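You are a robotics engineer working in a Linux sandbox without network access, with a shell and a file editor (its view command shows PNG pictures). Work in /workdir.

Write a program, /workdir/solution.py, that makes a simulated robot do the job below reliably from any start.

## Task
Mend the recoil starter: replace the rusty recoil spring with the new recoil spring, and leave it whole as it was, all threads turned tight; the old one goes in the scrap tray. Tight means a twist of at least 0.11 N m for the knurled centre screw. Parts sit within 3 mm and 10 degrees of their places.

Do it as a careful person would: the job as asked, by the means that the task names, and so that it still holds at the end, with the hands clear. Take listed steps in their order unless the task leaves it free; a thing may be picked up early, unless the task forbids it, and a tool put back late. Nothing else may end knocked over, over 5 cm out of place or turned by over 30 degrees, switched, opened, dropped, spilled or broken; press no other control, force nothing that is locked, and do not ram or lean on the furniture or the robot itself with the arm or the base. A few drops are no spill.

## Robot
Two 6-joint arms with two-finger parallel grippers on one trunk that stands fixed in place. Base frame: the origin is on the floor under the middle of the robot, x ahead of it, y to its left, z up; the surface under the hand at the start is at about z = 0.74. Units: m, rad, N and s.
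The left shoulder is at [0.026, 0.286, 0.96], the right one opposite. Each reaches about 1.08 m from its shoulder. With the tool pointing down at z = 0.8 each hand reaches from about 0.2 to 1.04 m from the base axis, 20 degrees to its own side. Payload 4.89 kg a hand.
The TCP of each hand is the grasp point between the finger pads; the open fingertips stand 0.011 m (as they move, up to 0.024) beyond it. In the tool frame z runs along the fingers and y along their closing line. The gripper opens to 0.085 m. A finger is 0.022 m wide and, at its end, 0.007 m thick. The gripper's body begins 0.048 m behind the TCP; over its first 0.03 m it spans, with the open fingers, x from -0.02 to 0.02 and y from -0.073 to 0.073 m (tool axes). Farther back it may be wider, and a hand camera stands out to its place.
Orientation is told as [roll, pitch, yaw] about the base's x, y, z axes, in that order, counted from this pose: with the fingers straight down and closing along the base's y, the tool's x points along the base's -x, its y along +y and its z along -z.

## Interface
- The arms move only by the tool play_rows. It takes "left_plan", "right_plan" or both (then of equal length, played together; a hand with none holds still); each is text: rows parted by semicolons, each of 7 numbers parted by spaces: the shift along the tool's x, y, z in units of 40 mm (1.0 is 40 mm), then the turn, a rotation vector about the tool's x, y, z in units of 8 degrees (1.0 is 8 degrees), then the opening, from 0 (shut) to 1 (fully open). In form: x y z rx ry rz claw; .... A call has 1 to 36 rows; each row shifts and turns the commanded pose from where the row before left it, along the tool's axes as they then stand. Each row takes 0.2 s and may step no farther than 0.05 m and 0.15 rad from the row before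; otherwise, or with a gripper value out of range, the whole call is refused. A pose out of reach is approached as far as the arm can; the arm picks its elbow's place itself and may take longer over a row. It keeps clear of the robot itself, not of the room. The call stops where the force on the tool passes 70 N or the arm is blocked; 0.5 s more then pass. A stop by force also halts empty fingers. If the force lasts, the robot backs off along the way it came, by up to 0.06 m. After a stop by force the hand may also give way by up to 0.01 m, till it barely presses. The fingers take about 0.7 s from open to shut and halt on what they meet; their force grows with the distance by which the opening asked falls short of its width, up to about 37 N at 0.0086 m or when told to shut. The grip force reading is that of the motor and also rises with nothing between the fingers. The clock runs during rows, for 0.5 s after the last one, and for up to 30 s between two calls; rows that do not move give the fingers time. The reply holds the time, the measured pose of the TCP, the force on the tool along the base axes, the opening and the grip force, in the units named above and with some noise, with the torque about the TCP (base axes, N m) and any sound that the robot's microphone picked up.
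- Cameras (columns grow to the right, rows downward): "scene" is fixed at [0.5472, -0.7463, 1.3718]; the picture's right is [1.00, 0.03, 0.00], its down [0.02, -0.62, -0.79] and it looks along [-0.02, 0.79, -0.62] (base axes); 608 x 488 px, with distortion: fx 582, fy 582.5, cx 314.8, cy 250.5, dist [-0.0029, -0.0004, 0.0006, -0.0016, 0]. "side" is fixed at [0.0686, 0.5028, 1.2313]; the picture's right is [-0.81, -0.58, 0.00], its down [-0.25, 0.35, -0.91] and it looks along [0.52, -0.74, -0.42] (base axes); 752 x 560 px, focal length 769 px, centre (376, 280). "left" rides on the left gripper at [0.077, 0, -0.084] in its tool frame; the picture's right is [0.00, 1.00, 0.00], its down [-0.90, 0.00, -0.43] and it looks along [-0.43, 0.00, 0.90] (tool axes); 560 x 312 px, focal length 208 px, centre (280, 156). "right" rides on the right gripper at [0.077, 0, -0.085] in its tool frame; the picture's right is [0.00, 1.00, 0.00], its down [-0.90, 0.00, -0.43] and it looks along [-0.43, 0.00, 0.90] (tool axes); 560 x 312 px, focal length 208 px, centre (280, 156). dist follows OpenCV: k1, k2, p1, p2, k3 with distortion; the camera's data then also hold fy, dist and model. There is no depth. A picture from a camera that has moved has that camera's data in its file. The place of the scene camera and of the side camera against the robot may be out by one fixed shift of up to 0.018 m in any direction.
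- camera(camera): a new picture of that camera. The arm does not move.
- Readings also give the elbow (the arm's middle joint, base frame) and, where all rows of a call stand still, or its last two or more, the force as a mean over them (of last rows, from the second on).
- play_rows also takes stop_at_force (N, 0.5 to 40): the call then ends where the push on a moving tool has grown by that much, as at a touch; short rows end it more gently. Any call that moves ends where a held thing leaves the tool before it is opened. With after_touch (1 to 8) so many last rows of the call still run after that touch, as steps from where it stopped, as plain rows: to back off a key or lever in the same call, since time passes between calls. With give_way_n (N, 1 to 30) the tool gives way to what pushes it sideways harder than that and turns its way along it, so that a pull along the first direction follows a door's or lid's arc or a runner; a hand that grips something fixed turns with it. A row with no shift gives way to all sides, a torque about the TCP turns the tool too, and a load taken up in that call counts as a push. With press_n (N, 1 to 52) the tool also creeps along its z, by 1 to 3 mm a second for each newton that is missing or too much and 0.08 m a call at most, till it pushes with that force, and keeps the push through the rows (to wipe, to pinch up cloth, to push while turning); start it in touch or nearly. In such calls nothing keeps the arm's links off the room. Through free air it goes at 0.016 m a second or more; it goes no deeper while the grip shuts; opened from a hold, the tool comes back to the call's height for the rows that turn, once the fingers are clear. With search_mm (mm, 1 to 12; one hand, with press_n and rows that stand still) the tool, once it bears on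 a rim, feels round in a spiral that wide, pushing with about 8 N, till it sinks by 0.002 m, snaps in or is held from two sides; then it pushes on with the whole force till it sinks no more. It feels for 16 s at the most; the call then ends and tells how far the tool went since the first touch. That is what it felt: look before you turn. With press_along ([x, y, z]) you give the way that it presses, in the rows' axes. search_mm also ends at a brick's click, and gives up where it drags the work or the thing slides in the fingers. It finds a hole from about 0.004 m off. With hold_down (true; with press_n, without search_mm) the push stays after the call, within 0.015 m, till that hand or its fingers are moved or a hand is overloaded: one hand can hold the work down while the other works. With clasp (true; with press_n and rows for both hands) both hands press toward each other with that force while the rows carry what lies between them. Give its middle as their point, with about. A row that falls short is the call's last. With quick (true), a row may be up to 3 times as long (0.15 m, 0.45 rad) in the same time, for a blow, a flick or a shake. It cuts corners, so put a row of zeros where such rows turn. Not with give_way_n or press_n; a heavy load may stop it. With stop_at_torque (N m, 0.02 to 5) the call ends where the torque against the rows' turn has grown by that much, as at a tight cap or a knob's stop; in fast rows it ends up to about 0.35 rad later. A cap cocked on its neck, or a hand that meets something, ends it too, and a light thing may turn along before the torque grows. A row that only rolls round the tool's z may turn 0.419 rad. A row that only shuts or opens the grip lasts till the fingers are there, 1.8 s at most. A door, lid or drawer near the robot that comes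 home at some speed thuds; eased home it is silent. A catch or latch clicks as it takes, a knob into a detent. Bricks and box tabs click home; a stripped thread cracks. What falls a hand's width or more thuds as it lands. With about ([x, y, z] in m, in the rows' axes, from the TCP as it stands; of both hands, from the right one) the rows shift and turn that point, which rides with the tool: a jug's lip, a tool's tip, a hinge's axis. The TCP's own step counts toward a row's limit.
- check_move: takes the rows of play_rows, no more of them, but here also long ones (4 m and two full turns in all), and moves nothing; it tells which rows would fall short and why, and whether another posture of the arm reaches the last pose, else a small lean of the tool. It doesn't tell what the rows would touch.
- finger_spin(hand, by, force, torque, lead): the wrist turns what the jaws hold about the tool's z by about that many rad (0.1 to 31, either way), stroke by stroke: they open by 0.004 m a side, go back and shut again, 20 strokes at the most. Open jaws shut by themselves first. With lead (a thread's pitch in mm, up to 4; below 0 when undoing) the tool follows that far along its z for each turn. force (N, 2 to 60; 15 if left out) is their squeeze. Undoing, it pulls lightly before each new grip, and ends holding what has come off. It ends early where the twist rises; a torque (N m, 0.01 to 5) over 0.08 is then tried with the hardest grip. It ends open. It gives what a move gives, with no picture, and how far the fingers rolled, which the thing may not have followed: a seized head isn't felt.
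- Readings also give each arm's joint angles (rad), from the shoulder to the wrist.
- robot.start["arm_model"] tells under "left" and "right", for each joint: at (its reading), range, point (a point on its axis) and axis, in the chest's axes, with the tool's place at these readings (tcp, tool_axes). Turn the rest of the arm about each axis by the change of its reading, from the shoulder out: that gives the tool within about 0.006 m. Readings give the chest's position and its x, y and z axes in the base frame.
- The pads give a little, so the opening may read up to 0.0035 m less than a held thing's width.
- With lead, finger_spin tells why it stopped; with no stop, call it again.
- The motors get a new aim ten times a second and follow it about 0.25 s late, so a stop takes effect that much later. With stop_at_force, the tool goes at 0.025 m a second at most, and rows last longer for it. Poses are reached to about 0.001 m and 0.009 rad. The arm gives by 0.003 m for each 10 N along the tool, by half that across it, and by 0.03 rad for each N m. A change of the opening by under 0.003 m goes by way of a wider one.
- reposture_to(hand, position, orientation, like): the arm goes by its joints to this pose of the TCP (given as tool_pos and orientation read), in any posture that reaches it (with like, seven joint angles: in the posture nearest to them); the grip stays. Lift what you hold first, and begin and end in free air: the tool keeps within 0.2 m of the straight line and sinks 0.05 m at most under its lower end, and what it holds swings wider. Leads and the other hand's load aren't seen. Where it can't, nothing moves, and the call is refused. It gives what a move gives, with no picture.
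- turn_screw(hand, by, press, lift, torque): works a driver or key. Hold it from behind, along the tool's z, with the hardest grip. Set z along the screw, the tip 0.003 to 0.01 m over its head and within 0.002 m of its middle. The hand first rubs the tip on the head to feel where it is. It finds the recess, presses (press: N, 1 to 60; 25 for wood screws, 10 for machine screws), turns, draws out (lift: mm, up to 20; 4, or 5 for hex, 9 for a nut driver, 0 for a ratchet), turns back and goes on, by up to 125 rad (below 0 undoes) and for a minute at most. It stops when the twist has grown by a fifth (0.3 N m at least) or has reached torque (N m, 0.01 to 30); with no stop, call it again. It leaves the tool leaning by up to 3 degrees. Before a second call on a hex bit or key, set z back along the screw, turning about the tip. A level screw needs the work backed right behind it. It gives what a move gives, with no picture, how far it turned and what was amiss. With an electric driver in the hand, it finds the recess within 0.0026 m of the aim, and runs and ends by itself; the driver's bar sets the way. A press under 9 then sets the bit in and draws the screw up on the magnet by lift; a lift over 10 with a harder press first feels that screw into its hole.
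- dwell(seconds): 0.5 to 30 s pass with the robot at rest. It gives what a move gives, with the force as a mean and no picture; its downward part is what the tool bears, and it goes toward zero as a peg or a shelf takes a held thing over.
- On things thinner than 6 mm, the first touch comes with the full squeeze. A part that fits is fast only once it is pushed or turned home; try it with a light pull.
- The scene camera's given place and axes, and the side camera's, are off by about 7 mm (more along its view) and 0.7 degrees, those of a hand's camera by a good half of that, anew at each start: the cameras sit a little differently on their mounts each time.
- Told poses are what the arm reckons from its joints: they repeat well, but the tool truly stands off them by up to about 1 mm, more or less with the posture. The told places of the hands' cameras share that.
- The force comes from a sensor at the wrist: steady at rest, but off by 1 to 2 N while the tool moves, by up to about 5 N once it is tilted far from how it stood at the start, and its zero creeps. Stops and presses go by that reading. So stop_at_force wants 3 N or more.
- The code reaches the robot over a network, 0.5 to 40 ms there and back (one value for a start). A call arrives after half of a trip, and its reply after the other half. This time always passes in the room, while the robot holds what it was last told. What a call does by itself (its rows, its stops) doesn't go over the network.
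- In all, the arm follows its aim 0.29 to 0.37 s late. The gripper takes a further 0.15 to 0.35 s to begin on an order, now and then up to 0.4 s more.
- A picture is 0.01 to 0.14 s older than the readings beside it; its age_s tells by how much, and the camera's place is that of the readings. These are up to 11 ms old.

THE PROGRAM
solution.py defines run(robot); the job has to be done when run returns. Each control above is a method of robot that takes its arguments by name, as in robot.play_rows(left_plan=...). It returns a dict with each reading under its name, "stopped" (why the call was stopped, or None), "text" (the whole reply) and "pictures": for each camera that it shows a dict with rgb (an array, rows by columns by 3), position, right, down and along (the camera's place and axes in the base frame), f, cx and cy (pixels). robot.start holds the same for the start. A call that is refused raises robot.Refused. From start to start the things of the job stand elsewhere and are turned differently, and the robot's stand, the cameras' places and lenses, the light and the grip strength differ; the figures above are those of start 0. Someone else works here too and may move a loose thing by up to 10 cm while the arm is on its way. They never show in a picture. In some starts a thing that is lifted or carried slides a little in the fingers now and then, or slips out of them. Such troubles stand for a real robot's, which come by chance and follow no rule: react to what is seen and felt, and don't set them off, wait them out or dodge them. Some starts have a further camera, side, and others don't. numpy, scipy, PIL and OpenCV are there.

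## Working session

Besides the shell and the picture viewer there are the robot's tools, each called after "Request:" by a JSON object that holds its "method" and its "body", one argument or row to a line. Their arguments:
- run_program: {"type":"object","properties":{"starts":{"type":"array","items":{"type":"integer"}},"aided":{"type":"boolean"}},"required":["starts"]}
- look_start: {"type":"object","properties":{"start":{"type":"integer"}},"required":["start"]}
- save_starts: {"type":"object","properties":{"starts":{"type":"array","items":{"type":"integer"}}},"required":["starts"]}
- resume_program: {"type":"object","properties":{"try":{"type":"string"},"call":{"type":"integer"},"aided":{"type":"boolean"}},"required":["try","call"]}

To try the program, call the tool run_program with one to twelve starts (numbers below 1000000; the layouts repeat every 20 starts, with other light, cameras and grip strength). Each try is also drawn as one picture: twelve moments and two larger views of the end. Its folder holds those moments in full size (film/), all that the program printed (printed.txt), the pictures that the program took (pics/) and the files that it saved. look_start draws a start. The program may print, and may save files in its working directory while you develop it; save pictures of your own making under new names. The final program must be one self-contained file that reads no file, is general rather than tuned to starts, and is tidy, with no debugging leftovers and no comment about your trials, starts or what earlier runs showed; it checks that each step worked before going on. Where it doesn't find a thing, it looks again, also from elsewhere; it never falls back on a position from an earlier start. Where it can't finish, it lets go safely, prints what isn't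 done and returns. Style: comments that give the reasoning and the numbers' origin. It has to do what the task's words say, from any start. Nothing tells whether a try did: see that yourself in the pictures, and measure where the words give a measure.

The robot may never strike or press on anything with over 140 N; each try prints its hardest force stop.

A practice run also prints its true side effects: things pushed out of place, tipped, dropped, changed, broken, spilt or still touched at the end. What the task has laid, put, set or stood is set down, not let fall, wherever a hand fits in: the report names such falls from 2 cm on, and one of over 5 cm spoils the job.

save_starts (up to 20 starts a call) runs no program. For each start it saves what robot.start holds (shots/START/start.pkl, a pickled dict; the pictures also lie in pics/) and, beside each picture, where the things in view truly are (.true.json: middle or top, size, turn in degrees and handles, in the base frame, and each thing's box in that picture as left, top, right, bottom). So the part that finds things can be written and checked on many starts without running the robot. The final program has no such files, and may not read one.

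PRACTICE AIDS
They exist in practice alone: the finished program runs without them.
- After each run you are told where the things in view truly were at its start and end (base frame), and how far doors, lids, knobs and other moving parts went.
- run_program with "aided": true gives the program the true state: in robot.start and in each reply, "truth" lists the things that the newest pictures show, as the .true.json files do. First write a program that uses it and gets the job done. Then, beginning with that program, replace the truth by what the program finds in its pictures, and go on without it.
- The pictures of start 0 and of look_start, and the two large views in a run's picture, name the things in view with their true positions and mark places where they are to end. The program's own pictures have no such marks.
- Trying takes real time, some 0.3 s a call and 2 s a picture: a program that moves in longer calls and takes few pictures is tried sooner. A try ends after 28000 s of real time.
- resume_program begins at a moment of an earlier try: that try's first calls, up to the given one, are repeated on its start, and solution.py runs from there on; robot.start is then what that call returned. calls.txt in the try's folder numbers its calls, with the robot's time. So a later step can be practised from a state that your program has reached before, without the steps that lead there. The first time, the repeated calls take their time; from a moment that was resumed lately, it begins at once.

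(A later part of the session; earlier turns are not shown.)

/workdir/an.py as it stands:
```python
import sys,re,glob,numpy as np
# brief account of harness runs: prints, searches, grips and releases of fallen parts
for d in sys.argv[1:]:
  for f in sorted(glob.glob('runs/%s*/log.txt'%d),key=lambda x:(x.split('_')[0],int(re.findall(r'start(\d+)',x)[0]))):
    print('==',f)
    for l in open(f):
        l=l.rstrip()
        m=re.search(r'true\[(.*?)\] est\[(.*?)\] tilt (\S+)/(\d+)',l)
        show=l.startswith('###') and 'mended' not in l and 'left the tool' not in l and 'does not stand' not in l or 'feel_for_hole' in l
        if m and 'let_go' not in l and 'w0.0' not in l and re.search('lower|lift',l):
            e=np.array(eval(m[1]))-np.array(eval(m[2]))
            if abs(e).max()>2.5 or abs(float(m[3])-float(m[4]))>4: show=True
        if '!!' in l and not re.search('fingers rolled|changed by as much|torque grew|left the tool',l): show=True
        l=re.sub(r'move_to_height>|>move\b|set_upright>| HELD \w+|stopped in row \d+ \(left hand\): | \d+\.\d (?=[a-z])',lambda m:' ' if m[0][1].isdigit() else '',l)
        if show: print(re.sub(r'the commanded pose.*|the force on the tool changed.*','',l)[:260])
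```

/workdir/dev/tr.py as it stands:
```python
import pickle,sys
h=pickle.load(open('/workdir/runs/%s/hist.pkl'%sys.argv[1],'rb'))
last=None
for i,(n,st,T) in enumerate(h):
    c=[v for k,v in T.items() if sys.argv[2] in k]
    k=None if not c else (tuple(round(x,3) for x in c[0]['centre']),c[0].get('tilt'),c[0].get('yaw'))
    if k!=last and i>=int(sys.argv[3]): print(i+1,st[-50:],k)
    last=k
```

```bash
cd /workdir; python an.py 052 | grep -v 'feel_for_hole\|does not stand\|out of reach' | cut -c1-150 | head -80; python dev/tr.py 052_start69 'cam plate' 40 | tail -8
```

```text
== runs/052_start60/log.txt
### DROP call 61 z870 centre screw into_stand carry 0/9: [-99.0, -122.0] z752 tilt 90 yaw 15.0
### FALLEN 83 centre screw views 3 like 0.84 err [-1.4, 0.1, 0.0] slant [101.0, 89.0] true [-99.0, -122.0] z752 tilt 90
### FALLEN 89 centre screw views 3 like 0.78 err [-0.2, -0.3, 0.1] slant [109.0, 90.0] true [-99.0, -122.0] z752 tilt 90
### FALLEN 113 centre screw views 3 like 0.84 err [-0.1, 0.8, 1.4] slant [-35.0, 173.0] true [-105.0, -60.0] z753 tilt 180
### FALLEN 132 centre screw views 3 like 0.80 err [-0.6, -0.3, 1.3] slant [3.0, 174.0] true [-155.0, 270.0] z753 tilt 180
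### FALLEN 153 centre screw views 3 like 0.79 err [-0.7, 0.3, 0.0] slant [-87.0, 88.0] true [-146.0, 267.0] z752 tilt 90
== runs/052_start61/log.txt
### DROP call 56 z870 centre screw into_stand carry 0/9: [12.0, -46.0] z789 tilt 61 yaw 164.0
### FALLEN 78 centre screw views 3 like 0.82 err [-0.3, -0.1, -2.3] slant [-75.0, 66.0] true [12.0, -46.0] z789 tilt 61
 94  turn_over>carry>lift>move p[723.9, 62.8, 865.6] o[0.0, 0.0, -1.32] w23.2 F[-0.7, 0.6, -0.5] true[13.2, 1.2, 20.0] est[12.3, -0.4, 22.2] tilt 61/6
 96  turn_over>lower_onto>lower>move p[529.9, 186.6, 770.8] o[0.0, -0.0, -1.57] w23.2 F[0.4, 0.9, 0.9] true[12.4, 1.0, 20.2] est[12.3, -0.4, 22.2] til
### FALLEN 106 centre screw views 3 like 0.80 err [-0.6, 0.5, 0.9] slant [-88.0, 60.0] true [-179.0, 81.0] z750 tilt 51
115  turn_over>insert>carry>lift>move p[529.5, 181.3, 864.7] o[0.01, 0.61, -1.54] w23.6 F[-0.6, 0.8, -1.6] true[3.7, 1.0, 30.8] est[5.1, -0.1, 30.1] t
120  turn_over>insert>lower>move p[690.4, -45.4, 802.1] o[0.0, -0.45, 0.0] w23.6 F[-0.6, -0.6, 1.4] true[2.7, 1.4, 29.9] est[5.1, -0.1, 30.1] tilt 8/0
122  turn_over>insert>lower>move p[688.3, -45.9, 791.5] o[-0.0, -0.44, -0.0] w23.6 F[0.4, -0.1, 1.5] true[2.4, 1.1, 30.3] est[5.1, -0.1, 30.1] tilt 7/
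== runs/052_start67/log.txt
### DROP call 62 z871 centre screw into_stand carry 0/9: [4.0, -105.0] z752 tilt 90 yaw 2.0
### FALLEN 84 centre screw views 3 like 0.79 err [0.1, -0.9, 0.0] slant [-92.0, 85.0] true [4.0, -105.0] z752 tilt 90
### FALLEN 90 centre screw views 3 like 0.66 err [-0.2, -0.4, 0.0] slant [-90.0, 86.0] true [4.0, -105.0] z752 tilt 90
### FALLEN 118 centre screw views 3 like 0.54 err [0.3, -0.0, 0.0] slant [-91.0, 89.0] true [-170.0, 239.0] z752 tilt 90
### FALLEN 122 centre screw views 1 like 0.00
### FALLEN 124 centre screw views 2 like 0.00
### FALLEN 126 centre screw views 3 like 0.00
### FALLEN 128 centre screw views 4 like 0.00
### FALLEN 130 centre screw views 5 like 0.00
### FALLEN 132 centre screw views 6 like 0.00
### FALLEN 134 centre screw views 7 like 0.00
### Stopped: the centre screw is nowhere to be seen within reach. Not done: put the screw in its stand.
== runs/052_start69/log.txt
### DROP call 62 z871 centre screw into_stand carry 0/9: [-2.0, -35.0] z797 tilt 120 yaw -85.0
### FALLEN 84 centre screw views 3 like 0.70 err [0.8, -1.3, -5.3] slant [-132.0, 87.0] true [-2.0, -35.0] z797 tilt 120
 99  turn_over>carry>lift>move p[555.9, 123.1, 862.7] o[-0.0, 0.0, -1.52] w23.6 F[0.5, -0.1, -0.5] true[13.6, 0.6, 24.7] est[11.2, 3.9, 17.9] tilt 41/
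101  turn_over>lower_onto>lower>move p[385.3, 188.4, 775.1] o[-0.0, 0.0, -0.78] w23.6 F[0.3, 0.3, -0.6] true[14.7, 0.4, 24.1] est[11.2, 3.9, 17.9] til
### FALLEN 111 centre screw views 3 like 0.83 err [-0.2, 0.5, 0.8] slant [-44.0, 60.0] true [-185.0, 28.0] z750 tilt 51
118  turn_over>insert>carry>lift>move p[389.7, 184.4, 864.0] o[-0.0, 0.62, -0.77] w23.2 F[1.1, 0.2, -3.6] true[3.3, 0.4, 30.0] est[5.0, 0.0, 29.5] til
121  turn_over>insert>lower>move p[543.5, 4.6, 802.9] o[-0.0, -0.42, 0.0] w23.2 F[-0.3, 0.1, 1.7] true[4.1, -0.5, 29.8] est[5.0, 0.0, 29.5] tilt 7/0 !
123  turn_over>insert>lower>move p[540.4, 5.3, 792.0] o[-0.01, -0.42, 0.0] w23.2 F[0.5, -0.1, 1.1] true[4.0, -0.1, 30.0] est[5.0, 0.0, 29.5] tilt 6/0 
== runs/052_start70/log.txt
### DROP call 56 z870 centre screw into_stand carry 0/10: [48.0, -60.0] z760 tilt 90 yaw 44.0
### FALLEN 78 centre screw views 3 like 0.60 err [1.0, -0.8, 5.3] slant [134.0, 114.0] true [48.0, -60.0] z760 tilt 90
### FALLEN 84 centre screw views 3 like 0.78 err [1.4, -0.9, 0.8] slant [136.0, 102.0] true [48.0, -60.0] z760 tilt 90
101  turn_over>lower_onto>lower>move p[504.4, 433.2, 770.2] o[-0.0, 0.0, -1.57] w23.1 F[1.0, 0.4, 0.8] true[3.8, -0.3, 18.2] est[6.5, 0.3, 19.0] tilt 
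### FALLEN 111 centre screw views 3 like 0.76 err [-0.9, 0.9, -0.0] slant [-90.0, 89.0] true [-155.0, 266.0] z752 tilt 90
== runs/052_start72/log.txt
### DROP call 65 z870 centre screw into_stand carry 0/9: [15.0, -107.0] z753 tilt 180 yaw -104.0
### FALLEN 87 centre screw views 3 like 0.82 err [-0.4, -0.8, 1.1] slant [-46.0, 174.0] true [15.0, -107.0] z753 tilt 180
### FALLEN 93 centre screw views 3 like 0.81 err [-0.4, -1.0, 0.6] slant [81.0, 177.0] true [15.0, -107.0] z753 tilt 180
### FALLEN 121 centre screw views 3 like 0.67 err [-0.1, -0.8, 0.3] slant [-30.0, 178.0] true [-184.0, 85.0] z753 tilt 180
### FALLEN 142 centre screw views 3 like 0.76 err [-1.8, -0.8, 0.0] slant [-89.0, 89.0] true [-182.0, 83.0] z752 tilt 90
== runs/052_start73/log.txt
### DROP call 69 z871 centre screw into_stand carry 0/9: [16.0, -100.0] z760 tilt 88 yaw 9.0
### FALLEN 91 centre screw views 3 like 0.61 err [0.2, -0.3, -5.4] slant [99.0, 91.0] true [16.0, -100.0] z760 tilt 88
### FALLEN 97 centre screw views 3 like 0.65 err [0.4, 0.6, -4.0] slant [102.0, 91.0] true [16.0, -100.0] z760 tilt 88
113  turn_over>carry>lift>move p[785.9, 69.6, 862.4] o[-0.0, 0.0, 1.78] w23.2 F[-0.3, 0.3, -0.4] true[7.7, 0.3, 17.4] est[7.0, -0.1, 20.7] tilt 90/90
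115  turn_over>lower_onto>lower>move p[561.4, 216.0, 768.5] o[-0.0, 0.0, -1.57] w23.2 F[0.5, 0.2, 0.9] true[6.9, -0.3, 16.5] est[7.0, -0.1, 20.7] tilt
### FALLEN 125 centre screw views 3 like 0.68 err [0.1, 0.1, 0.0] slant [-90.0, 89.0] true [-210.0, 59.0] z752 tilt 90
== runs/052_start81/log.txt
### DROP call 55 z871 centre screw into_stand carry 0/9: [38.0, -45.0] z795 tilt 180 yaw -50.0
### FALLEN 77 centre screw views 3 like 0.74 err [0.8, 1.8, -12.0] slant [-124.0, 13.0] true [38.0, -45.0] z795 tilt 180
### FALLEN 83 centre screw views 3 like 0.74 err [2.6, -0.5, -11.9] slant [170.0, 20.0] true [38.0, -45.0] z795 tilt 180
### FALLEN 109 centre screw views 3 like 0.77 err [0.2, -0.4, 0.5] slant [-19.0, 178.0] true [-185.0, 82.0] z753 tilt 180
### FALLEN 128 centre screw views 3 like 0.75 err [-0.9, 0.1, -0.1] slant [-93.0, 84.0] true [-183.0, 77.0] z752 tilt 90
### Trying again: the centre screw is not in the fingers.
### FALLEN 145 centre screw views 3 like 0.76 err [0.1, 0.6, 0.0] slant [-65.0, 83.0] true [-176.0, 60.0] z752 tilt 90
### FALLEN 166 centre screw views 3 like 0.75 err [-0.4, 0.2, -0.0] slant [-88.0, 83.0] true [-186.0, 80.0] z752 tilt 90
### Trying again: the centre screw is not in the fingers.
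### FALLEN 184 centre screw views 3 like 0.76 err [-0.4, 0.3, -0.0] slant [-70.0, 83.0] true [-198.0, 67.0] z752 tilt 90
### FALLEN 203 centre screw views 3 like 0.75 err [-0.1, 0.3, -0.1] slant [-92.0, 83.0] true [-179.0, 80.0] z752 tilt 90
96 t_upright>turn_over>carry>lift>move_to_height>move ((0.56, 0.171, 0.82), 18, -90.0)
```

```bash
cd /workdir && ls && wc -l main.py && sed -n 1,330p main.py
```

```text
__pycache__
aided1.py
aided2.py
an.py
dev
geo.py
lib0.py
m.png
m2.png
main.py
mk.sh
mont.py
pics
pk.py
runs
shots
solution.py
start0
stat1.py
summ.py
v0.py
1384 main.py
"""Mend a recoil starter: swap its rusty recoil spring for the new one.

Everything in the starter is stacked on one upright post: spring, rope reel (with the
pawls and the friction coil riding on it), cam plate, knurled screw. One arm takes the
stack apart and builds it again, guided by its own hand camera and by touch.

Units are m, rad and N. The sizes and heights of the parts were measured on the starter
itself, by fitting their outlines in pictures from several sides. A part's place is the
middle of its underside (for the screw: of its head).
"""
import math
from collections import namedtuple

import cv2
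import numpy as np
from scipy.optimize import minimize

BENCH_Z = 0.74
PLATE_Z = 0.7475        # the starter's green base plate
PLATE_HALF = 0.082
POST_TOP = 0.821
SOCKET_TOP = 0.762      # the socket of the wooden screw stand
TRAY_FLOOR = 0.7435
TRAY_HALF = (0.075, 0.06)
THREAD = 0.006          # how far the screw rises before it comes off
PITCH_MM = 1.0
RISE_PER_RAD = PITCH_MM / 1000 / (2 * math.pi)
SHANK = 0.012

LOW_Z = 0.88            # fingertips pass 12 mm over the loosened screw
HIGH_Z = 1.12           # the hand passes over the leaflet, whose top is at 1.005
REACH = 0.88            # from the arm's first axis, tool down; the arm is straight at 0.92
TOUCH = 5               # well over the force sensor's 1 to 2 N of error in motion
TIGHT = 0.2             # N m: the 0.11 asked for, plus the thread's drag and the sensor's noise

LEAN_IN_CLUTTER = math.radians(35)  # the gripper's body still clears the starter's housing
LEAN_IN_LANE = math.radians(65)     # the gripper's body still clears the bench, with the camera on top
LEAN_BACK = math.radians(30)        # the other way round it is the camera that has to clear the bench
LEAN_TO_TOPPLE = math.radians(45)   # as before, but a disc on its edge holds the camera higher

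DOWN = np.diag([-1.0, 1.0, -1.0])   # the tool's axes at orientation [0, 0, 0]
UP = np.array([0.0, 0.0, 1.0])

# The hand camera's nominal seat in the tool frame; calibrate() finds the true one.
CAMERA_PLACE = np.array([0.077, 0.0, -0.0845])
CAMERA_AXES = np.array([[0, 1, 0], [-0.9022, 0, -0.4314], [-0.4314, 0, 0.9022]])


class Setback(Exception):
    """A step went wrong in a way that a fresh attempt can mend."""


class GiveUp(Exception):
    """The job cannot be finished."""


# ---------------------------------------------------------------- geometry

def turn(vector):
    return cv2.Rodrigues(np.array(vector, float))[0]


def turn_vector(matrix):
    return cv2.Rodrigues(matrix)[0].ravel()


def about_z(angle):
    return turn(angle * UP)


def aslant(heading, angle):
    """The axes of an upright thing that has been tipped by angle toward heading."""
    return about_z(heading) @ turn([0, angle, 0])


def point(xy, z):
    return np.array([xy[0], xy[1], z], float)


def apart(a, b):
    """Distance seen from above."""
    return math.hypot(a[0] - b[0], a[1] - b[1])


def wrap(angle, period=2 * math.pi):
    return (angle + period / 2) % period - period / 2


def axes_of(pose):
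    """A pose is x, y, z, the tilts about the base's x and y, and the yaw."""
    return turn([pose[3], pose[4], 0]) @ about_z(pose[5])


def slant_of(axes):
    """Toward where, and how far, a thing with these axes is tipped."""
    x, y, z = axes[:, 2]
    return math.atan2(y, x), math.atan2(math.hypot(x, y), z)


def pose_of(place, axes):
    heading, angle = slant_of(axes)
    tilt = angle * about_z(heading)[:, 1]
    rest = turn(tilt).T @ axes
    return np.array([*place, *tilt[:2], math.atan2(rest[1, 0], rest[0, 0])])


def tip_reach(width):
    """How far the fingertips stand beyond the TCP: they swing on links 57 mm long."""
    sine = width / 0.1143 - 0.094
    return 0.011 + 0.05715 * (math.sqrt(1 - sine ** 2) - 0.759)


# ---------------------------------------------------------------- what things look like

# Each picture is scaled so that the bench has this colour, which takes out exposure and cast.
WOOD = np.array([170.0, 135.0, 103.0])

# Tests on r = log(red / green), y = log(green / blue) and v = log(green / the bench's green).
# The limits lie midway between the values measured on each thing and on its surroundings.
COLOURS = {
    "wood": lambda r, y, v: (abs(r - 0.23) < 0.07) & (abs(y - 0.28) < 0.11) & (abs(v) < 0.6),
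    "not wood": lambda r, y, v: ~COLOURS["wood"](r, y, v),
    "dark": lambda r, y, v: (v < 0.1) & ~COLOURS["yellow"](r, y, v),
    "pine": lambda r, y, v: (abs(r - 0.135) < 0.07) & (abs(y - 0.32) < 0.07) & (v > -0.1),
    "green": lambda r, y, v: (r < -0.04) & (y > 0.04),
    "red": lambda r, y, v: (r > 0.33) & (y < 0.17),
    "rust": lambda r, y, v: (r > 0.33) & (abs(y - 0.31) < 0.16),
    "blue": lambda r, y, v: r + y < -0.15,
    "yellow": lambda r, y, v: (y - 0.6 * r > 0.33) & (r > 0),
    "cream": lambda r, y, v: (abs(r) < 0.12) & (y < 0.25) & (v > 0.2) | COLOURS["burnt out"](r, y, v),
    "burnt out": lambda r, y, v: (abs(r) < 0.22) & (y < 0.2) & (v > 0.35),
    "grey": lambda r, y, v: (abs(r) < 0.11) & (abs(y) < 0.11) & (v < 0.3),
    "steel": lambda r, y, v: (abs(r) < 0.13) & (abs(y + 0.035) < 0.105),
    "shiny": lambda r, y, v: (abs(r) < 0.13) & (abs(y) < 0.14),     # takes on some of the colour round it
}


def tones(rgb):
    red, green, blue = np.moveaxis(np.log(np.maximum(rgb, 1)), -1, 0)
    return red - green, green - blue, green - math.log(WOOD[1])


def bench_colour(rgb):
    """The commonest shade of brown in a picture. A warm cast turns the floor and the fingers
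    brownish too, but the bench is always warmer by 0.45, and so its pixels count six times as much."""
    r, y, _ = tones(rgb)
    brown = abs(r - y + 0.05) < 0.16    # which leaves out red, rust and yellow
    warmth = (r + y)[brown]
    counts, bins = np.histogram(warmth, 100, (0, 1), weights=np.exp(4 * warmth))
    peak = bins[np.convolve(counts, np.hanning(11), "same").argmax()]
    return np.median(rgb[brown][abs(warmth - peak) < 0.14], axis=0)


# Points of an outline in the thing's own frame, with their outward directions. The colour
# weights give more inside than outside. Where a wall of the same colour faces the camera,
# the edge that shows is the wall's foot, lower by depth.
Outline = namedtuple("Outline", "points outward weights depth")

# A part's body is a stack of these, which is how it is known when it does not lie level.
Cylinder = namedtuple("Cylinder", "colour radius bottom top")


def edge(points, outward, weights, depth):
    return Outline(points, outward, np.tile(weights, (len(points), 1)), np.full(len(points), depth))


def circle(radius, z, weights, depth=0.0, count=48, centre=(0, 0)):
    angles = np.linspace(0, 2 * math.pi, count, endpoint=False)
    outward = np.c_[np.cos(angles), np.sin(angles), np.zeros(count)]
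    return edge(point(centre, z) + radius * outward, outward, weights, depth)


def rectangle(half_x, half_y, z, weights, depth=0.0, straight=0.9):
    along, one = np.linspace(-straight, straight, 20), np.ones(20)
    points = np.c_[half_x * np.r_[one, -one, along, along], half_y * np.r_[along, along, one, -one], np.full(80, z)]
    return edge(points, np.repeat([[1, 0, 0], [-1, 0, 0], [0, 1, 0], [0, -1, 0]], 20, 0), weights, depth)


class Thing:
    """rings: (colour, inner radius, outer radius, share) as seen from above at the height face.
    At least that share of the ring has the colour; a share below zero asks for other colours.
    period: the turn after which the outline repeats, or 0 for a round one."""

    def __init__(self, name, face, rings, edges, period=0.0, support=0.6):
        self.name, self.face, self.rings, self.period, self.support = name, face, rings, period, support
        self.outline = Outline(*map(np.concatenate, zip(*edges)))


class Part(Thing):
    """A part of the stack. seat: its height in the starter. width: its size where it is gripped.
    grip: the height of the TCP over it then, with the fingertips 2 mm or more clear of what is below.
    body: its cylinders, from the bottom up."""

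    def __init__(self, name, seat, width, grip, body, **looks):
        super().__init__(name, **looks)
        self.seat, self.width, self.grip = seat, width, grip
        self.opening = width + 0.014
        self.body = [Cylinder(*cylinder) for cylinder in body]
        self.widest = max(self.body, key=lambda cylinder: cylinder.radius)
        self.handle = min(self.body, key=lambda cylinder: abs(2 * cylinder.radius - width))
        self.radius, self.middle = self.widest.radius, (self.widest.bottom + self.widest.top) / 2
        self.square = 0.003 / self.radius   # a tilt that moves its rim by under 3 mm does not show in its outline
        self.rims = np.array([[circle(radius, z, (0, 0, 0), count=24).points for z in heights]
                              for _, radius, *heights in body]).reshape(len(body), -1, 3)

    def rims_at(self, pose):
        """Points round both ends of each cylinder."""
        return pose[:3] + self.rims @ axes_of(pose).T

    def hang(self, pose):
        """How far its lowest point is under its place."""
        return pose[2] - self.rims_at(pose)[..., 2].min()


STARTER = Thing(
    "starter", 0.035, period=math.pi / 2, support=0.45,
    rings=[("cream", 0.034, 0.046, 0.4), ("red", 0.052, 0.072, 0.15), ("green", 0.072, 0.085, 0.4)],
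    edges=[rectangle(PLATE_HALF, PLATE_HALF, PLATE_Z - BENCH_Z, (-1, 1, 0), 0.005),
           circle(0.062, 0.042, (1, -1, 0), 0.034),                     # the housing's rim
           circle(0.0523, 0.041, (0, 1, 0)),                            # the reel
           circle(0.027, 0.071, (-2, 0, 1), 0.002, count=32)])          # the cam plate
STAND = Thing(
    "screw stand", 0.0085, period=math.pi / 2,
    rings=[("pine", 0.013, 0.026, 0.5), ("pine", 0.045, 0.055, -0.6)],
    edges=[rectangle(0.03, 0.03, 0.0085, (0, 1, 0)), circle(0.0034, SOCKET_TOP - BENCH_Z, (-1, 0, 0), count=12)]
    + [circle(0.0033, 0.01, (-1, 0, 0), count=10, centre=(x, y)) for x in (-0.023, 0.023) for y in (-0.023, 0.023)])
TRAY = Thing(
    "scrap tray", 0.02, period=math.pi,
    rings=[("grey", 0.03, 0.055, 0.7), ("grey", 0.105, 0.115, -0.55)],
    edges=[rectangle(*TRAY_HALF, 0.028, (-1, 0, 1), 0.022, straight=0.75)])
NEW_SPRING = Part(
    "new spring", seat=0.754, width=0.052, grip=0.0255, face=0.013,
    body=[("shiny", 0.026, 0, 0.013), ("blue", 0.023, 0.013, 0.013), ("shiny", 0.01, 0.013, 0.013)],
    rings=[("blue", 0.012, 0.021, 0.5), ("blue", 0.03, 0.04, -0.8)],
    edges=[circle(0.0234, 0.0133, (-1, 0, 0.3)), circle(0.0094, 0.0133, (1, 0, -0.3), count=24)])
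OLD_SPRING = Part(
    "rusty spring", seat=0.754, width=0.052, grip=0.0255, face=0.011, support=0.15,
    body=[("rust", 0.026, 0, 0.013)],
    rings=[("rust", 0.012, 0.025, 0.5), ("rust", 0.033, 0.04, -0.7)],
    edges=[circle(0.0262, 0.0125, (0.6, 0.6, -1.8), 0.012), circle(0.019, 0.0125, (-1, 0, 0), count=24)])
REEL = Part(
    "rope reel", seat=0.767, width=0.056, grip=0.039, face=0.014,
    body=[("cream", 0.052, 0, 0.014), ("cream", 0.028, 0.014, 0.026)],
    rings=[("cream", 0.036, 0.049, 0.6), ("yellow", 0.0, 0.035, 0.06), ("cream", 0.058, 0.068, -0.6)],
    edges=[circle(0.0523, 0.014, (0, 0.5, 0.5), count=72)])
COIL = Part(
    "friction coil", seat=0.793, width=0.02, grip=0.0325, face=0.014,
    body=[("not wood", 0.01, 0, 0.016)],
    rings=[("not wood", 0.0, 0.01, 0.5), ("wood", 0.02, 0.027, 0.6)],
    edges=[circle(0.0098, 0.0153, (0, 0, 1), count=24), circle(0.0076, 0.0153, (0, 0, -1), count=24)])
CAM_PLATE = Part(
    "cam plate", seat=0.809, width=0.026, grip=0.029, face=0.003, support=0.5,
    body=[("steel", 0.027, 0, 0.0026), ("steel", 0.013, 0.0026, 0.012)],
    rings=[("steel", 0.013, 0.024, 0.7), ("grey", 0.032, 0.04, -0.6)],
    edges=[circle(0.0268, 0.0026, (-1.6, 0, 1), 0.0016)])
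SCREW = Part(
    "centre screw", seat=0.822, width=0.024, grip=0.0255, face=0.01, support=0.45,
    body=[("shiny", 0.003, -SHANK, 0), ("yellow", 0.012, 0, 0.014)],
    rings=[("yellow", 0.0, 0.01, 0.6), ("yellow", 0.02, 0.027, -0.75)],
    edges=[circle(0.0114, 0.0137, (0.5, 0.3, -1.3), 0.0134)])


# ---------------------------------------------------------------- seeing

class View:
    """A picture from the hand camera. The camera is placed from the tool's own reading,
    so that what is seen and where the hand goes share one frame. mount is the turn and
    the shift of the camera off its nominal seat."""

    def __init__(self, picture, tcp, axes, width, mount):
        rgb = cv2.GaussianBlur(picture["rgb"].astype(np.float32), (0, 0), 0.6) + 4
        self.rgb = (rgb * WOOD / bench_colour(rgb)).astype(np.float32)
        self.origin, self.frame = tcp + axes @ CAMERA_PLACE, CAMERA_AXES @ axes.T
        self.focal, self.middle = picture["f"], np.array([picture["cx"], picture["cy"]]) - 0.5
        self.mount = mount
        self.clear = self.past_fingers(tcp, axes, width)
        # A flat face that mirrors a lamp shows no colour. Glints under 5 pixels wide are just bare steel.
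        burnt = np.uint8(picture["rgb"][..., :2].min(-1) > 245)
        self.glare = cv2.dilate(cv2.erode(burnt, np.ones((5, 5))), np.ones((9, 9)))
        shades = tones(self.rgb)
        self.has = {colour: cv2.morphologyEx(np.uint8(test(*shades)), cv2.MORPH_CLOSE, np.ones((5, 5))) > 0
                    for colour, test in COLOURS.items()}    # with the holes that glare leaves filled in

    def pixels(self, points, mount=None):
        mount = self.mount if mount is None else mount
        ahead = ((points - self.origin) @ self.frame.T - mount[3:]) @ turn(mount[:3])
        return ahead[..., :2] / np.maximum(ahead[..., 2:], 1e-3) * self.focal + self.middle

    def past_fingers(self, tcp, axes, width):
        """The mask of the pixels that the gripper leaves free."""
        clear = np.zeros(self.rgb.shape[:2], np.uint8)
        clear[3:-25, 3:-3] = 1
        tip = tip_reach(width)
        finger = np.array([[0.013, -0.001, tip + 0.002], [0.013, 0.01, tip + 0.002], [0.015, 0.014, tip - 0.035],
                           [0.019, 0.04, tip - 0.045], [0.021, 0.065, -0.06], [0.02, -0.003, -0.06],
                           [-0.013, -0.002, tip - 0.04], [-0.013, -0.001, tip]]) + [0, width / 2, 0]
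        for side in (-1, 1):
            corners = self.pixels(tcp + (finger * [1, side, 1]) @ axes.T)
            cv2.fillPoly(clear, [np.round(corners).astype(np.int32)], 0)
        return clear

    def hide(self, part, pose):
        """Leave out what a held part covers."""
        hull = cv2.convexHull(np.round(self.pixels(part.rims_at(pose).reshape(-1, 3))).astype(np.int32))
        cv2.fillConvexPoly(self.clear, hull, 0)
        cv2.polylines(self.clear, [hull], True, 0, 12)      # and 3 mm round it

    @staticmethod
    def sample(image, at):
        at = at.astype(np.float32)
        return cv2.remap(image, at[..., 0], at[..., 1], cv2.INTER_LINEAR)

    def edges(self, at, normals, weights, reach):
        """Look across an outline for the steepest fall of its colour, to a part of a pixel."""
        steps = np.arange(-reach - 1, reach + 1.01, 0.25)
        profile = (self.sample(self.rgb, at[:, None] + normals[:, None] * steps[:, None]) * weights[:, None]).sum(-1)
        fall, steps = profile[:, :-6] - profile[:, 6:], steps[3:-3]
        best, most = fall.argmax(1), fall.max(1)
        share = np.clip(fall - 0.7 * most[:, None], 0, None) * (abs(steps - steps[best, None]) < 1.6)
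        found = at + normals * ((share * steps).sum(1) / np.maximum(share.sum(1), 1e-9))[:, None]
        seen = self.sample(self.clear, found[None])[0] > 0
        return found, seen, seen & (most > 6) & (best > 0) & (best < len(steps) - 1)

    def snap(self, at, normals, weights, reach):
        """Shift a whole outline to where it matches the picture best."""
        shifts = np.mgrid[-reach:reach + 1:2, -reach:reach + 1:2].reshape(2, -1).T
        tried = at + shifts[:, None]
        fall = self.sample(self.rgb, tried - 2 * normals) - self.sample(self.rgb, tried + 2 * normals)
        match = np.tanh((fall * weights).sum(-1) / 40) * self.sample(self.clear, tried)
        return tried[match.sum(1).argmax()]
```

```bash
cd /workdir && sed -n 330,720p main.py
```

```text
        return tried[match.sum(1).argmax()]


class Plan:
    """A view redrawn as seen from straight above, true to scale at the height z."""

    def __init__(self, view, centre, half, z, cell=0.002):
        steps = np.arange(-half, half + cell / 2, cell)
        self.cell = cell
        self.xy = np.stack(np.meshgrid(centre[0] + steps, centre[1] + steps, indexing="ij"), -1)
        at = view.pixels(np.dstack([self.xy, np.full(self.xy.shape[:2], z)]))
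        self.seen, self.glare = view.sample(view.clear, at) > 0, view.sample(view.glare, at) > 0
        self.tones = tones(view.sample(view.rgb, at))

    def has(self, colour):
        return COLOURS[colour](*self.tones) & self.seen

    def distance(self, xy):
        return np.linalg.norm(self.xy - np.asarray(xy)[:2], axis=-1)

    def matches(self, rings, count=3):
        """The places that show this pattern of coloured rings, the best first."""
        score = np.ones(self.seen.shape)
        for colour, inner, outer, share in rings:
            steps = np.arange(-round(outer / self.cell), round(outer / self.cell) + 1) * self.cell
            radius = np.hypot(steps, steps[:, None])
            ring = ((radius >= inner) & (radius <= outer)).astype(np.float32)
            wanted = self.has(colour) if share > 0 else self.seen & ~self.has(colour)
            hit, seen = (cv2.filter2D(mask.astype(np.float32), -1, ring / ring.sum(), borderType=cv2.BORDER_CONSTANT)
                         for mask in (wanted, self.seen))
            found = hit / np.maximum(seen, 0.55)
            score *= found * (found >= abs(share))
        for _ in range(count):
            if not score.any():
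                return
            xy = self.xy.reshape(-1, 2)[score.argmax()]
            yield xy
            score[self.distance(xy) < 0.025] = 0


def outline_in(view, outline, pose):
    """The outline's points, outward and along directions, in the base frame."""
    axes = axes_of(pose)
    points, outward = pose[:3] + outline.points @ axes.T, outline.outward @ axes.T
    facing = np.clip(((view.origin - points) * outward).sum(1) / 0.002, 0, 1)
    return points - np.outer(facing * outline.depth, axes[:, 2]), outward, np.cross(axes[:, 2], outward)


def fit(views, thing, guess, spread, reaches=(5, 3, 2), snap=0, calibrate=False):
    """Move a thing's pose until its outline lies on the edges in the views.

    spread tells how far each number of the guess may be out; 0 holds it. With calibrate the
    camera's mount is fitted too (it is off by some 5 mm and 0.01 rad) and stored in the views.
    Gives the pose and its support: the share of the outline in sight that is within a pixel of an edge.
    """
    outline, mount = thing.outline, views[0].mount
    guess, state = np.r_[guess, np.zeros(6)], np.r_[guess, mount]
    spread = np.r_[spread, np.repeat([0.01, 0.005], 3) * calibrate]
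    free = spread > 0

    def misses(state):
        return np.concatenate([
            ((view.pixels(outline_in(view, outline, state)[0], state[6:]) - found) * normals).sum(1)[good]
            for view, (normals, found, _, good) in zip(views, marks)])

    for index, reach in enumerate(reaches):
        marks = []
        for view in views:
            points, outward, along = outline_in(view, outline, state)
            at, out, on = (view.pixels(points + 1e-4 * way, state[6:]) for way in (0, outward, along))
            normals = (on - at)[:, ::-1] * [1, -1]
            normals *= (np.sign(((out - at) * normals).sum(1)) / (np.linalg.norm(normals, axis=1) + 1e-12))[:, None]
            if snap and index == 0:
                at = view.snap(at, normals, outline.weights, snap)
            marks.append((normals, *view.edges(at, normals, outline.weights, reach)))
        # A Gauss-Newton step, in units of the spread; far-off edges lose their say (Cauchy weights).
        left = misses(state)
        slope = np.array([misses(state + step / 100) - left for step in np.diag(spread)[free]]).T * 100
        pull = (guess - state)[free] / spread[free]
        change = np.zeros(len(pull))
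        for scale in [10 * reach] + 7 * [max(0.4, reach / 5)]:
            weighted = slope.T / (scale ** 2 + (left + slope @ change) ** 2)
            change = np.linalg.solve(weighted @ slope + np.eye(len(pull)), pull - weighted @ left)
        state[free] += change * spread[free]
    mount[:] = state[6:]
    in_sight = max(sum(seen.sum() for _, _, seen, _ in marks), 0.4 * len(outline.points) * len(views))
    return state[:6], (abs(misses(state)) < 1).sum() / in_sight


def detect(view, thing, near, within, z=BENCH_Z):
    """The pose of a thing that rests level at the height z, at most so far from near; or None."""
    plan = Plan(view, near, within + thing.rings[-1][2] + 0.006, z + thing.face)
    yaws = np.arange(0, thing.period, math.pi / 12) if thing.period else [0.0]
    # The rings place a thing with corners only to about 20 mm, so its fit starts from all round.
    asides = [(0, 0), (0.015, 0), (-0.015, 0), (0, 0.015), (0, -0.015)] if thing.period else [(0, 0)]
    spread = [0.01, 0.01, 0, 0, 0, 0.2 * bool(thing.period)]
    # From high up a part is 20 pixels across and glare eats its edges; the close look settles it.
    needed = thing.support / 2 if isinstance(thing, Part) and view.origin[2] > HIGH_Z else thing.support
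    for xy in plan.matches(thing.rings):
        pose, support = max((fit([view], thing, [*(xy + aside), z, 0, 0, yaw], spread, snap=8)
                             for aside in asides for yaw in yaws), key=lambda result: result[1])
        if support >= needed and apart(pose, near) <= within:
            return pose
    return None


def likeness(views, part, pose):
    """How well a part drawn at pose matches the views, from 0 to 1: the share of the drawing that has
    its colours, times the share of a 4 pixel margin round it that does not have its main colour."""
    rims, axis = part.rims_at(pose), axes_of(pose)[:, 2]
    counts, area = np.zeros(4), 1.0
    for view in views:
        at = view.pixels(rims)
        corner, end = np.clip([at.min((0, 1)) - 6, at.max((0, 1)) + 7], 0, view.clear.shape[::-1]).astype(int)
        window = np.s_[corner[1]:end[1], corner[0]:end[0]]
        clear = view.clear[window] > 0
        if not clear.any():
            continue
        hulls = [cv2.convexHull((16 * (points - corner)).astype(np.int32)) for points in at]
        area += max(map(cv2.contourArea, hulls)) / 16 ** 2
        drawn = np.zeros(clear.shape, np.uint8)
        from_above = (view.origin - pose[:3]) @ axis > part.body[-1].bottom
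        for index in range(len(hulls))[::1 if from_above else -1]:      # the nearest last
            cv2.fillConvexPoly(drawn, hulls[index], index + 1, shift=4)
        right = np.choose(drawn, [False] + [view.has[cylinder.colour][window] for cylinder in part.body])
        told = right | (drawn > 0) & (view.glare[window] == 0)
        margin = (cv2.dilate(drawn, np.ones((9, 9))) > 0) & (drawn == 0)
        counts += [np.count_nonzero(mask & clear)
                   for mask in (right, told, margin & ~view.has[part.widest.colour][window], margin)]
    # What glare or the fingers hide is left out, as long as that is less than a third.
    return counts[0] / max(counts[1], area / 1.5) * counts[2] / max(counts[3], 1)


def lumps(views, part, near, within, ruled_out):
    """The places in space where two or more views agree on a lump of about the part's size and colours."""
    colours = {cylinder.colour for cylinder in part.body if cylinder.radius > part.radius / 2}
    heights, scores = BENCH_Z + np.arange(0.006, 0.09, 0.01), []
    for z in heights:
        plans = [Plan(view, near, within, z) for view in views]
        agree = np.array([np.any([plan.has(colour) for colour in colours], 0) for plan in plans])
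        differ = ~agree & [plan.seen & ~plan.glare for plan in plans]
        solid = ((agree.sum(0) > 1) & ~differ.any(0)).astype(np.float32)
        inner, outer = (cv2.GaussianBlur(solid, (0, 0), size * part.radius / plans[0].cell) for size in (0.6, 1.2))
        scores.append(inner - outer)
    scores = np.array(scores)
    for place in ruled_out:
        scores[:, plans[0].distance(place) < 0.04] = 0
    for _ in range(6):
        level, *cell = np.unravel_index(scores.argmax(), scores.shape)
        if scores.max() < 0.05:
            return
        place = point(plans[0].xy[tuple(cell)], heights[level])
        yield place
        scores[:, plans[0].distance(place) < 1.5 * part.radius] = 0


def fallen_pose(views, part, near, within, ruled_out=()):
    """The pose of a part that may lie any way up, and its likeness."""

    def posed(middle, axes, change=np.zeros(5)):
        axes = axes @ turn([*change[3:], 0])
        pose = pose_of(middle + change[:3] - part.middle * axes[:, 2], axes)
        pose[2] = max(pose[2], BENCH_Z + part.hang(pose))
        return pose

    def cost(pose):
        # Things rest low rather than hover, so height costs a little.
        return 3 * (pose[2] - part.hang(pose)) - likeness(views, part, pose)

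    def refined(pose):
        axes = axes_of(pose)
        middle = pose[:3] + part.middle * axes[:, 2]
        steps = np.vstack([np.zeros(5), np.diag(3 * [part.radius / 4] + 2 * [0.3])])
        best = minimize(lambda change: cost(posed(middle, axes, change)), steps[0],
                        method="Nelder-Mead", options={"initial_simplex": steps, "maxfev": 120})
        return posed(middle, axes, best.x)

    eighths = np.arange(8) * math.pi / 4
    tilts = eighths[:2] / 2 if part is REEL else eighths[:5]    # a reel that has gone right over is past saving
    ways = [aslant(heading, tilt) for tilt in tilts for heading in eighths[:8 if 0 < tilt < 3 else 1]]
    poses = [posed(middle, axes) for middle in lumps(views, part, near, within, ruled_out) for axes in ways]
    if not poses:
        return None, 0.0
    for keep in (16, 5, 2):
        poses = [refined(pose) for pose in sorted(poses, key=cost)[:keep]]
    pose = min(poses, key=cost)
    return pose, likeness(views, part, pose)


def pawl_yaw(view, reel):
    """The direction of the line through the two yellow pawls, whose tops are 0.038 over the reel's underside."""
    plan = Plan(view, reel, 0.034, reel[2] + 0.038, cell=0.0005)
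    spots = plan.xy[plan.has("yellow")]
    if len(spots) < 400:    # a third of one pawl
        raise Setback("the pawls are not to be seen on the reel")
    (xx, xy), (_, yy) = np.cov(spots.T)
    return math.atan2(2 * xy, xx - yy) / 2


def riders(view, reel):
    """Whether both pawls, 0.018 from its middle, are on a reel that is off the post; and whether the coil is."""
    plan = Plan(view, reel, 0.025, reel[2] + 0.04, cell=0.001)
    across, along = np.moveaxis((plan.xy - reel[:2]) @ about_z(reel[5])[:2, :2], -1, 0)
    pawls = [plan.has("yellow")[(abs(across - side) < 0.004) & (abs(along) < 0.012)].mean() for side in (-0.018, 0.018)]
    # Sighted from the side, the coil's dark mouth covers 0.4 or more of this spot; the bare hub leaves 0.15 dark.
    plan = Plan(view, reel, 0.006, reel[2] + 0.044, cell=0.0005)
    return min(pawls) > 0.35, plan.has("dark")[plan.distance(reel) < 0.006].mean() > 0.27


def coil_pose(views, rough):
    """The coil is about as long as it is wide, so its outline does not tell how it lies. Standing, it
    shows a bright ring; on its side it shows its turns as stripes, 3.2 mm apart along its axis."""
    middle = rough[:3] + COIL.middle * axes_of(rough)[:, 2]
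    standing = detect(views[1], COIL, middle, 0.01)
    if standing is not None:
        return standing
    plans = [Plan(view, middle, 0.014, BENCH_Z + 0.018, cell=0.0005) for view in views]

    def stripes(axes):
        wave = np.exp(2j * math.pi * (plans[0].xy @ axes[:2, 2]) / 0.0032 - (plans[0].distance(middle) / 0.007) ** 2)
        return sum(abs((wave * plan.tones[2]).sum()) for plan in plans)

    axes = max((aslant(heading, math.pi / 2) for heading in np.arange(0, math.pi, 0.05)), key=stripes)
    return pose_of(point(middle, BENCH_Z + COIL.radius) - COIL.middle * axes[:, 2], axes)


def cam_pose(views, rough):
    """A cam plate that stands on its hub has the outline of one that hovers upright.
    It is known by its rim, which is then level and as high over the bench as the hub is long."""
    disc, hub = CAM_PLATE.body
    z = BENCH_Z + hub.top - disc.top
    rim, support = fit(views, CAM_PLATE, [*rough[:2], z, 0, 0, 0], [0.01, 0.01, 0.01, 0.2, 0.2, 0], snap=8)
    on_its_hub = support > 0.6 and abs(rim[2] - z) < 0.0012 and slant_of(axes_of(rim))[1] < 0.07
    return pose_of(point(rim, BENCH_Z + hub.top), aslant(0, math.pi)) if on_its_hub else rough


def shank_shows(view, screw):
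    """Whether a screw that seems upright stands on its head. Its shank then covers over 0.3 of the face."""
    middle = screw[:3] + SCREW.middle * axes_of(screw)[:, 2]
    plan = Plan(view, middle, 0.008, middle[2] + SCREW.middle, cell=0.0005)
    return (plan.seen & ~plan.has("yellow") & ~plan.glare)[plan.distance(middle) < 0.008].mean() > 0.16


def screw_pose(views, rough):
    """The head has the same outline either way up, so the shank has to tell."""
    axes = axes_of(rough)
    if slant_of(axes)[1] > 0.7 or sum(shank_shows(view, rough) for view in views) < 2:
        return rough
    return pose_of(rough[:3] + SCREW.middle * (axes[:, 2] + UP), aslant(0, math.pi))


# Parts whose rough pose, from fallen_pose, needs a second test.
SECOND_TESTS = {COIL: coil_pose, CAM_PLATE: cam_pose, SCREW: screw_pose}


def roomy_yaw(view, part, pose):
    """The yaw of the hand at which both open fingers come down over bare bench."""
    plan = Plan(view, pose, 0.07, BENCH_Z)
    offset, bare = plan.xy - pose[:2], plan.has("wood")

    def room(yaw):
        across, along = np.moveaxis(abs(offset @ about_z(yaw)[:2, :2]), -1, 0)
        under = (across < 0.016) & (along > part.radius + 0.005) & (along < part.radius + 0.032) & plan.seen
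        return bare[under].mean() - 0.05 * abs(yaw) if under.any() else 0

    return max(np.radians(np.arange(-90, 91, 15)), key=room)


def fallen_grip(part, pose, axes, later_up):
    """Where the TCP goes to take a fallen part with the tool's axes so, and how wide the part is there.
    later_up is the direction that will point up when the part is put down."""
    rims = part.rims_at(pose)
    from_its_top = axes_of(pose)[:, 2] @ axes[:, 2] < -0.8
    held = rims[part.body.index(part.handle if from_its_top else part.widest)]
    across = (held if from_its_top else rims.reshape(-1, 3)) @ axes[:, 1]
    width = np.ptp(across)
    tip = held.mean(0) + 0.006 * axes[:, 2]     # the pads reach past its middle
    tip += axes[:, 1] * (across.min() + width / 2 - tip @ axes[:, 1])
    # The corners of the open fingertips stay 2.5 mm over what the part rests on, now and later.
    # The screw will rest by its head, and under a hub lies the disc that it stands on.
    resting = held if from_its_top or part is SCREW else rims
    for up, bottom in ((later_up, (resting @ later_up).min()), (UP, rims[..., 2].min())):
        corner = tip @ up - abs(up @ axes[:, :2]) @ [0.011, width / 2 + 0.014]
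        tip += up * max(0, bottom + 0.0025 - corner)
    return tip - tip_reach(width) * axes[:, 2], width


# ---------------------------------------------------------------- moving

class Arm:
    def __init__(self, robot, hand):
        self.robot, self.hand, self.reading = robot, hand, robot.start
        model = robot.start["arm_model"][hand]
        self.base = np.add(robot.start["chest position"], model["point"][0])[:2]
        self.wrist_sign = np.sign(np.dot(model["axis"][-1], model["tool_axes"][2]))
        self.side = np.sign(self.base[1])
        self.claw = 1.0
        self.mount = np.zeros(6)
        self.aim = self.tcp, self.axes      # the commanded pose, from which rows count

    def read(self, name):
        return np.array(self.reading[f"{self.hand}_{name}"])

    @property
    def tcp(self):
        return self.read("tool_pos")

    @property
    def axes(self):
        roll, pitch, yaw = self.read("orientation")
        return about_z(yaw) @ turn([0, pitch, 0]) @ turn([roll, 0, 0]) @ DOWN

    @property
    def width(self):
        return float(self.read("grip_width"))

    def bearing(self, xy):
        return math.atan2(xy[1] - self.base[1], xy[0] - self.base[0])

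    def within(self, xy, reach):
        """xy, drawn in toward the arm's base if it lies farther out than reach."""
        return self.base + (np.asarray(xy)[:2] - self.base) * min(1, reach / apart(xy, self.base))

    def plan(self, rows):
        return {f"{self.hand}_plan": ";".join(" ".join(f"{v:.5f}" for v in [*row, self.claw]) for row in rows)}

    def play(self, rows, **options):
        """Gives why the rows were stopped, or None."""
        for first in range(0, len(rows), 36):
            self.reading = self.robot.play_rows(**self.plan(rows[first:first + 36]), **options)
            if self.reading["stopped"]:
                self.aim = self.tcp, self.axes
                break
        return self.reading["stopped"]

    def rows_to(self, tcp, axes, step):
        start, facing = self.aim
        change = facing.T @ axes
        roll = math.atan2(change[1, 0] - change[0, 1], change[0, 0] + change[1, 1])
        swing = turn_vector(change @ about_z(-roll))
        # Roll the way round that does not cross the wrist's stop, which lies near half a turn.
        wrist = self.read("joint angles")[-1]
        roll = self.wrist_sign * (np.clip(wrap(wrist + self.wrist_sign * roll), -3, 3) - wrist)
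        count = max(1, math.ceil(max(np.linalg.norm(tcp - start) / step, (abs(roll) + np.linalg.norm(swing)) / 0.14)))
        stages = [facing @ turn(swing * k / count) @ about_z(roll * k / count) for k in range(count + 1)]
        return [[*(a.T @ (tcp - start) / count / 0.04), *(turn_vector(a.T @ b) / math.radians(8))]
                for a, b in zip(stages, stages[1:])]

    def move(self, tcp, axes=None, step=0.03, guard=None):
        """Go in a straight line and come to rest. guard ends the move at a touch of that force."""
        axes = self.aim[1] if axes is None else axes
        options = {"stop_at_force": guard} if guard else {}
        stopped = self.play(self.rows_to(tcp, axes, 0.005 if guard else step) + 2 * [6 * [0]], **options)
        if not stopped:
            # The joints hunt by half a millimetre about their aim, so a reading counts only by half.
            trust = 0.5 if np.linalg.norm(self.tcp - tcp) < 0.0015 else 1.0
            self.aim = tcp + trust * (self.tcp - tcp), axes @ turn(trust * turn_vector(axes.T @ self.axes))
        elif not guard:
            raise Setback(stopped)
        return stopped

    def move_to_height(self, z, **options):
        return self.move(point(self.aim[0], z), **options)

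    def settle(self, tcp, axes):
        """A short move that has to end well within the 1 mm of play that the parts have."""
        for _ in range(3):
            if self.move(tcp, axes, guard=TOUCH):
                raise Setback("something is in the way")
            if apart(self.tcp, tcp) < 0.0004:
                break

    def travel(self, tcp, axes):
        """Up first and down last, so that the crossing is at the greater height."""
        if tcp[2] > self.tcp[2] + 0.002:
            self.move_to_height(tcp[2])
        self.move(point(tcp, max(tcp[2], self.aim[0][2])), axes)
        if tcp[2] < self.tcp[2] - 0.002:
            self.move(tcp, axes)

    def reaches(self, tcp, axes):
        return "every row is in reach" in self.robot.check_move(**self.plan(self.rows_to(tcp, axes, 0.15)))["text"]

    def grip(self, width):
        self.claw = min(1.0, width / 0.085)
        self.play([6 * [0]])

    def feel_for_hole(self):
        self.play(4 * [6 * [0]], press_n=8, search_mm=3.5, press_along=(-UP @ self.axes).tolist())
        self.aim = self.tcp, self.axes
```

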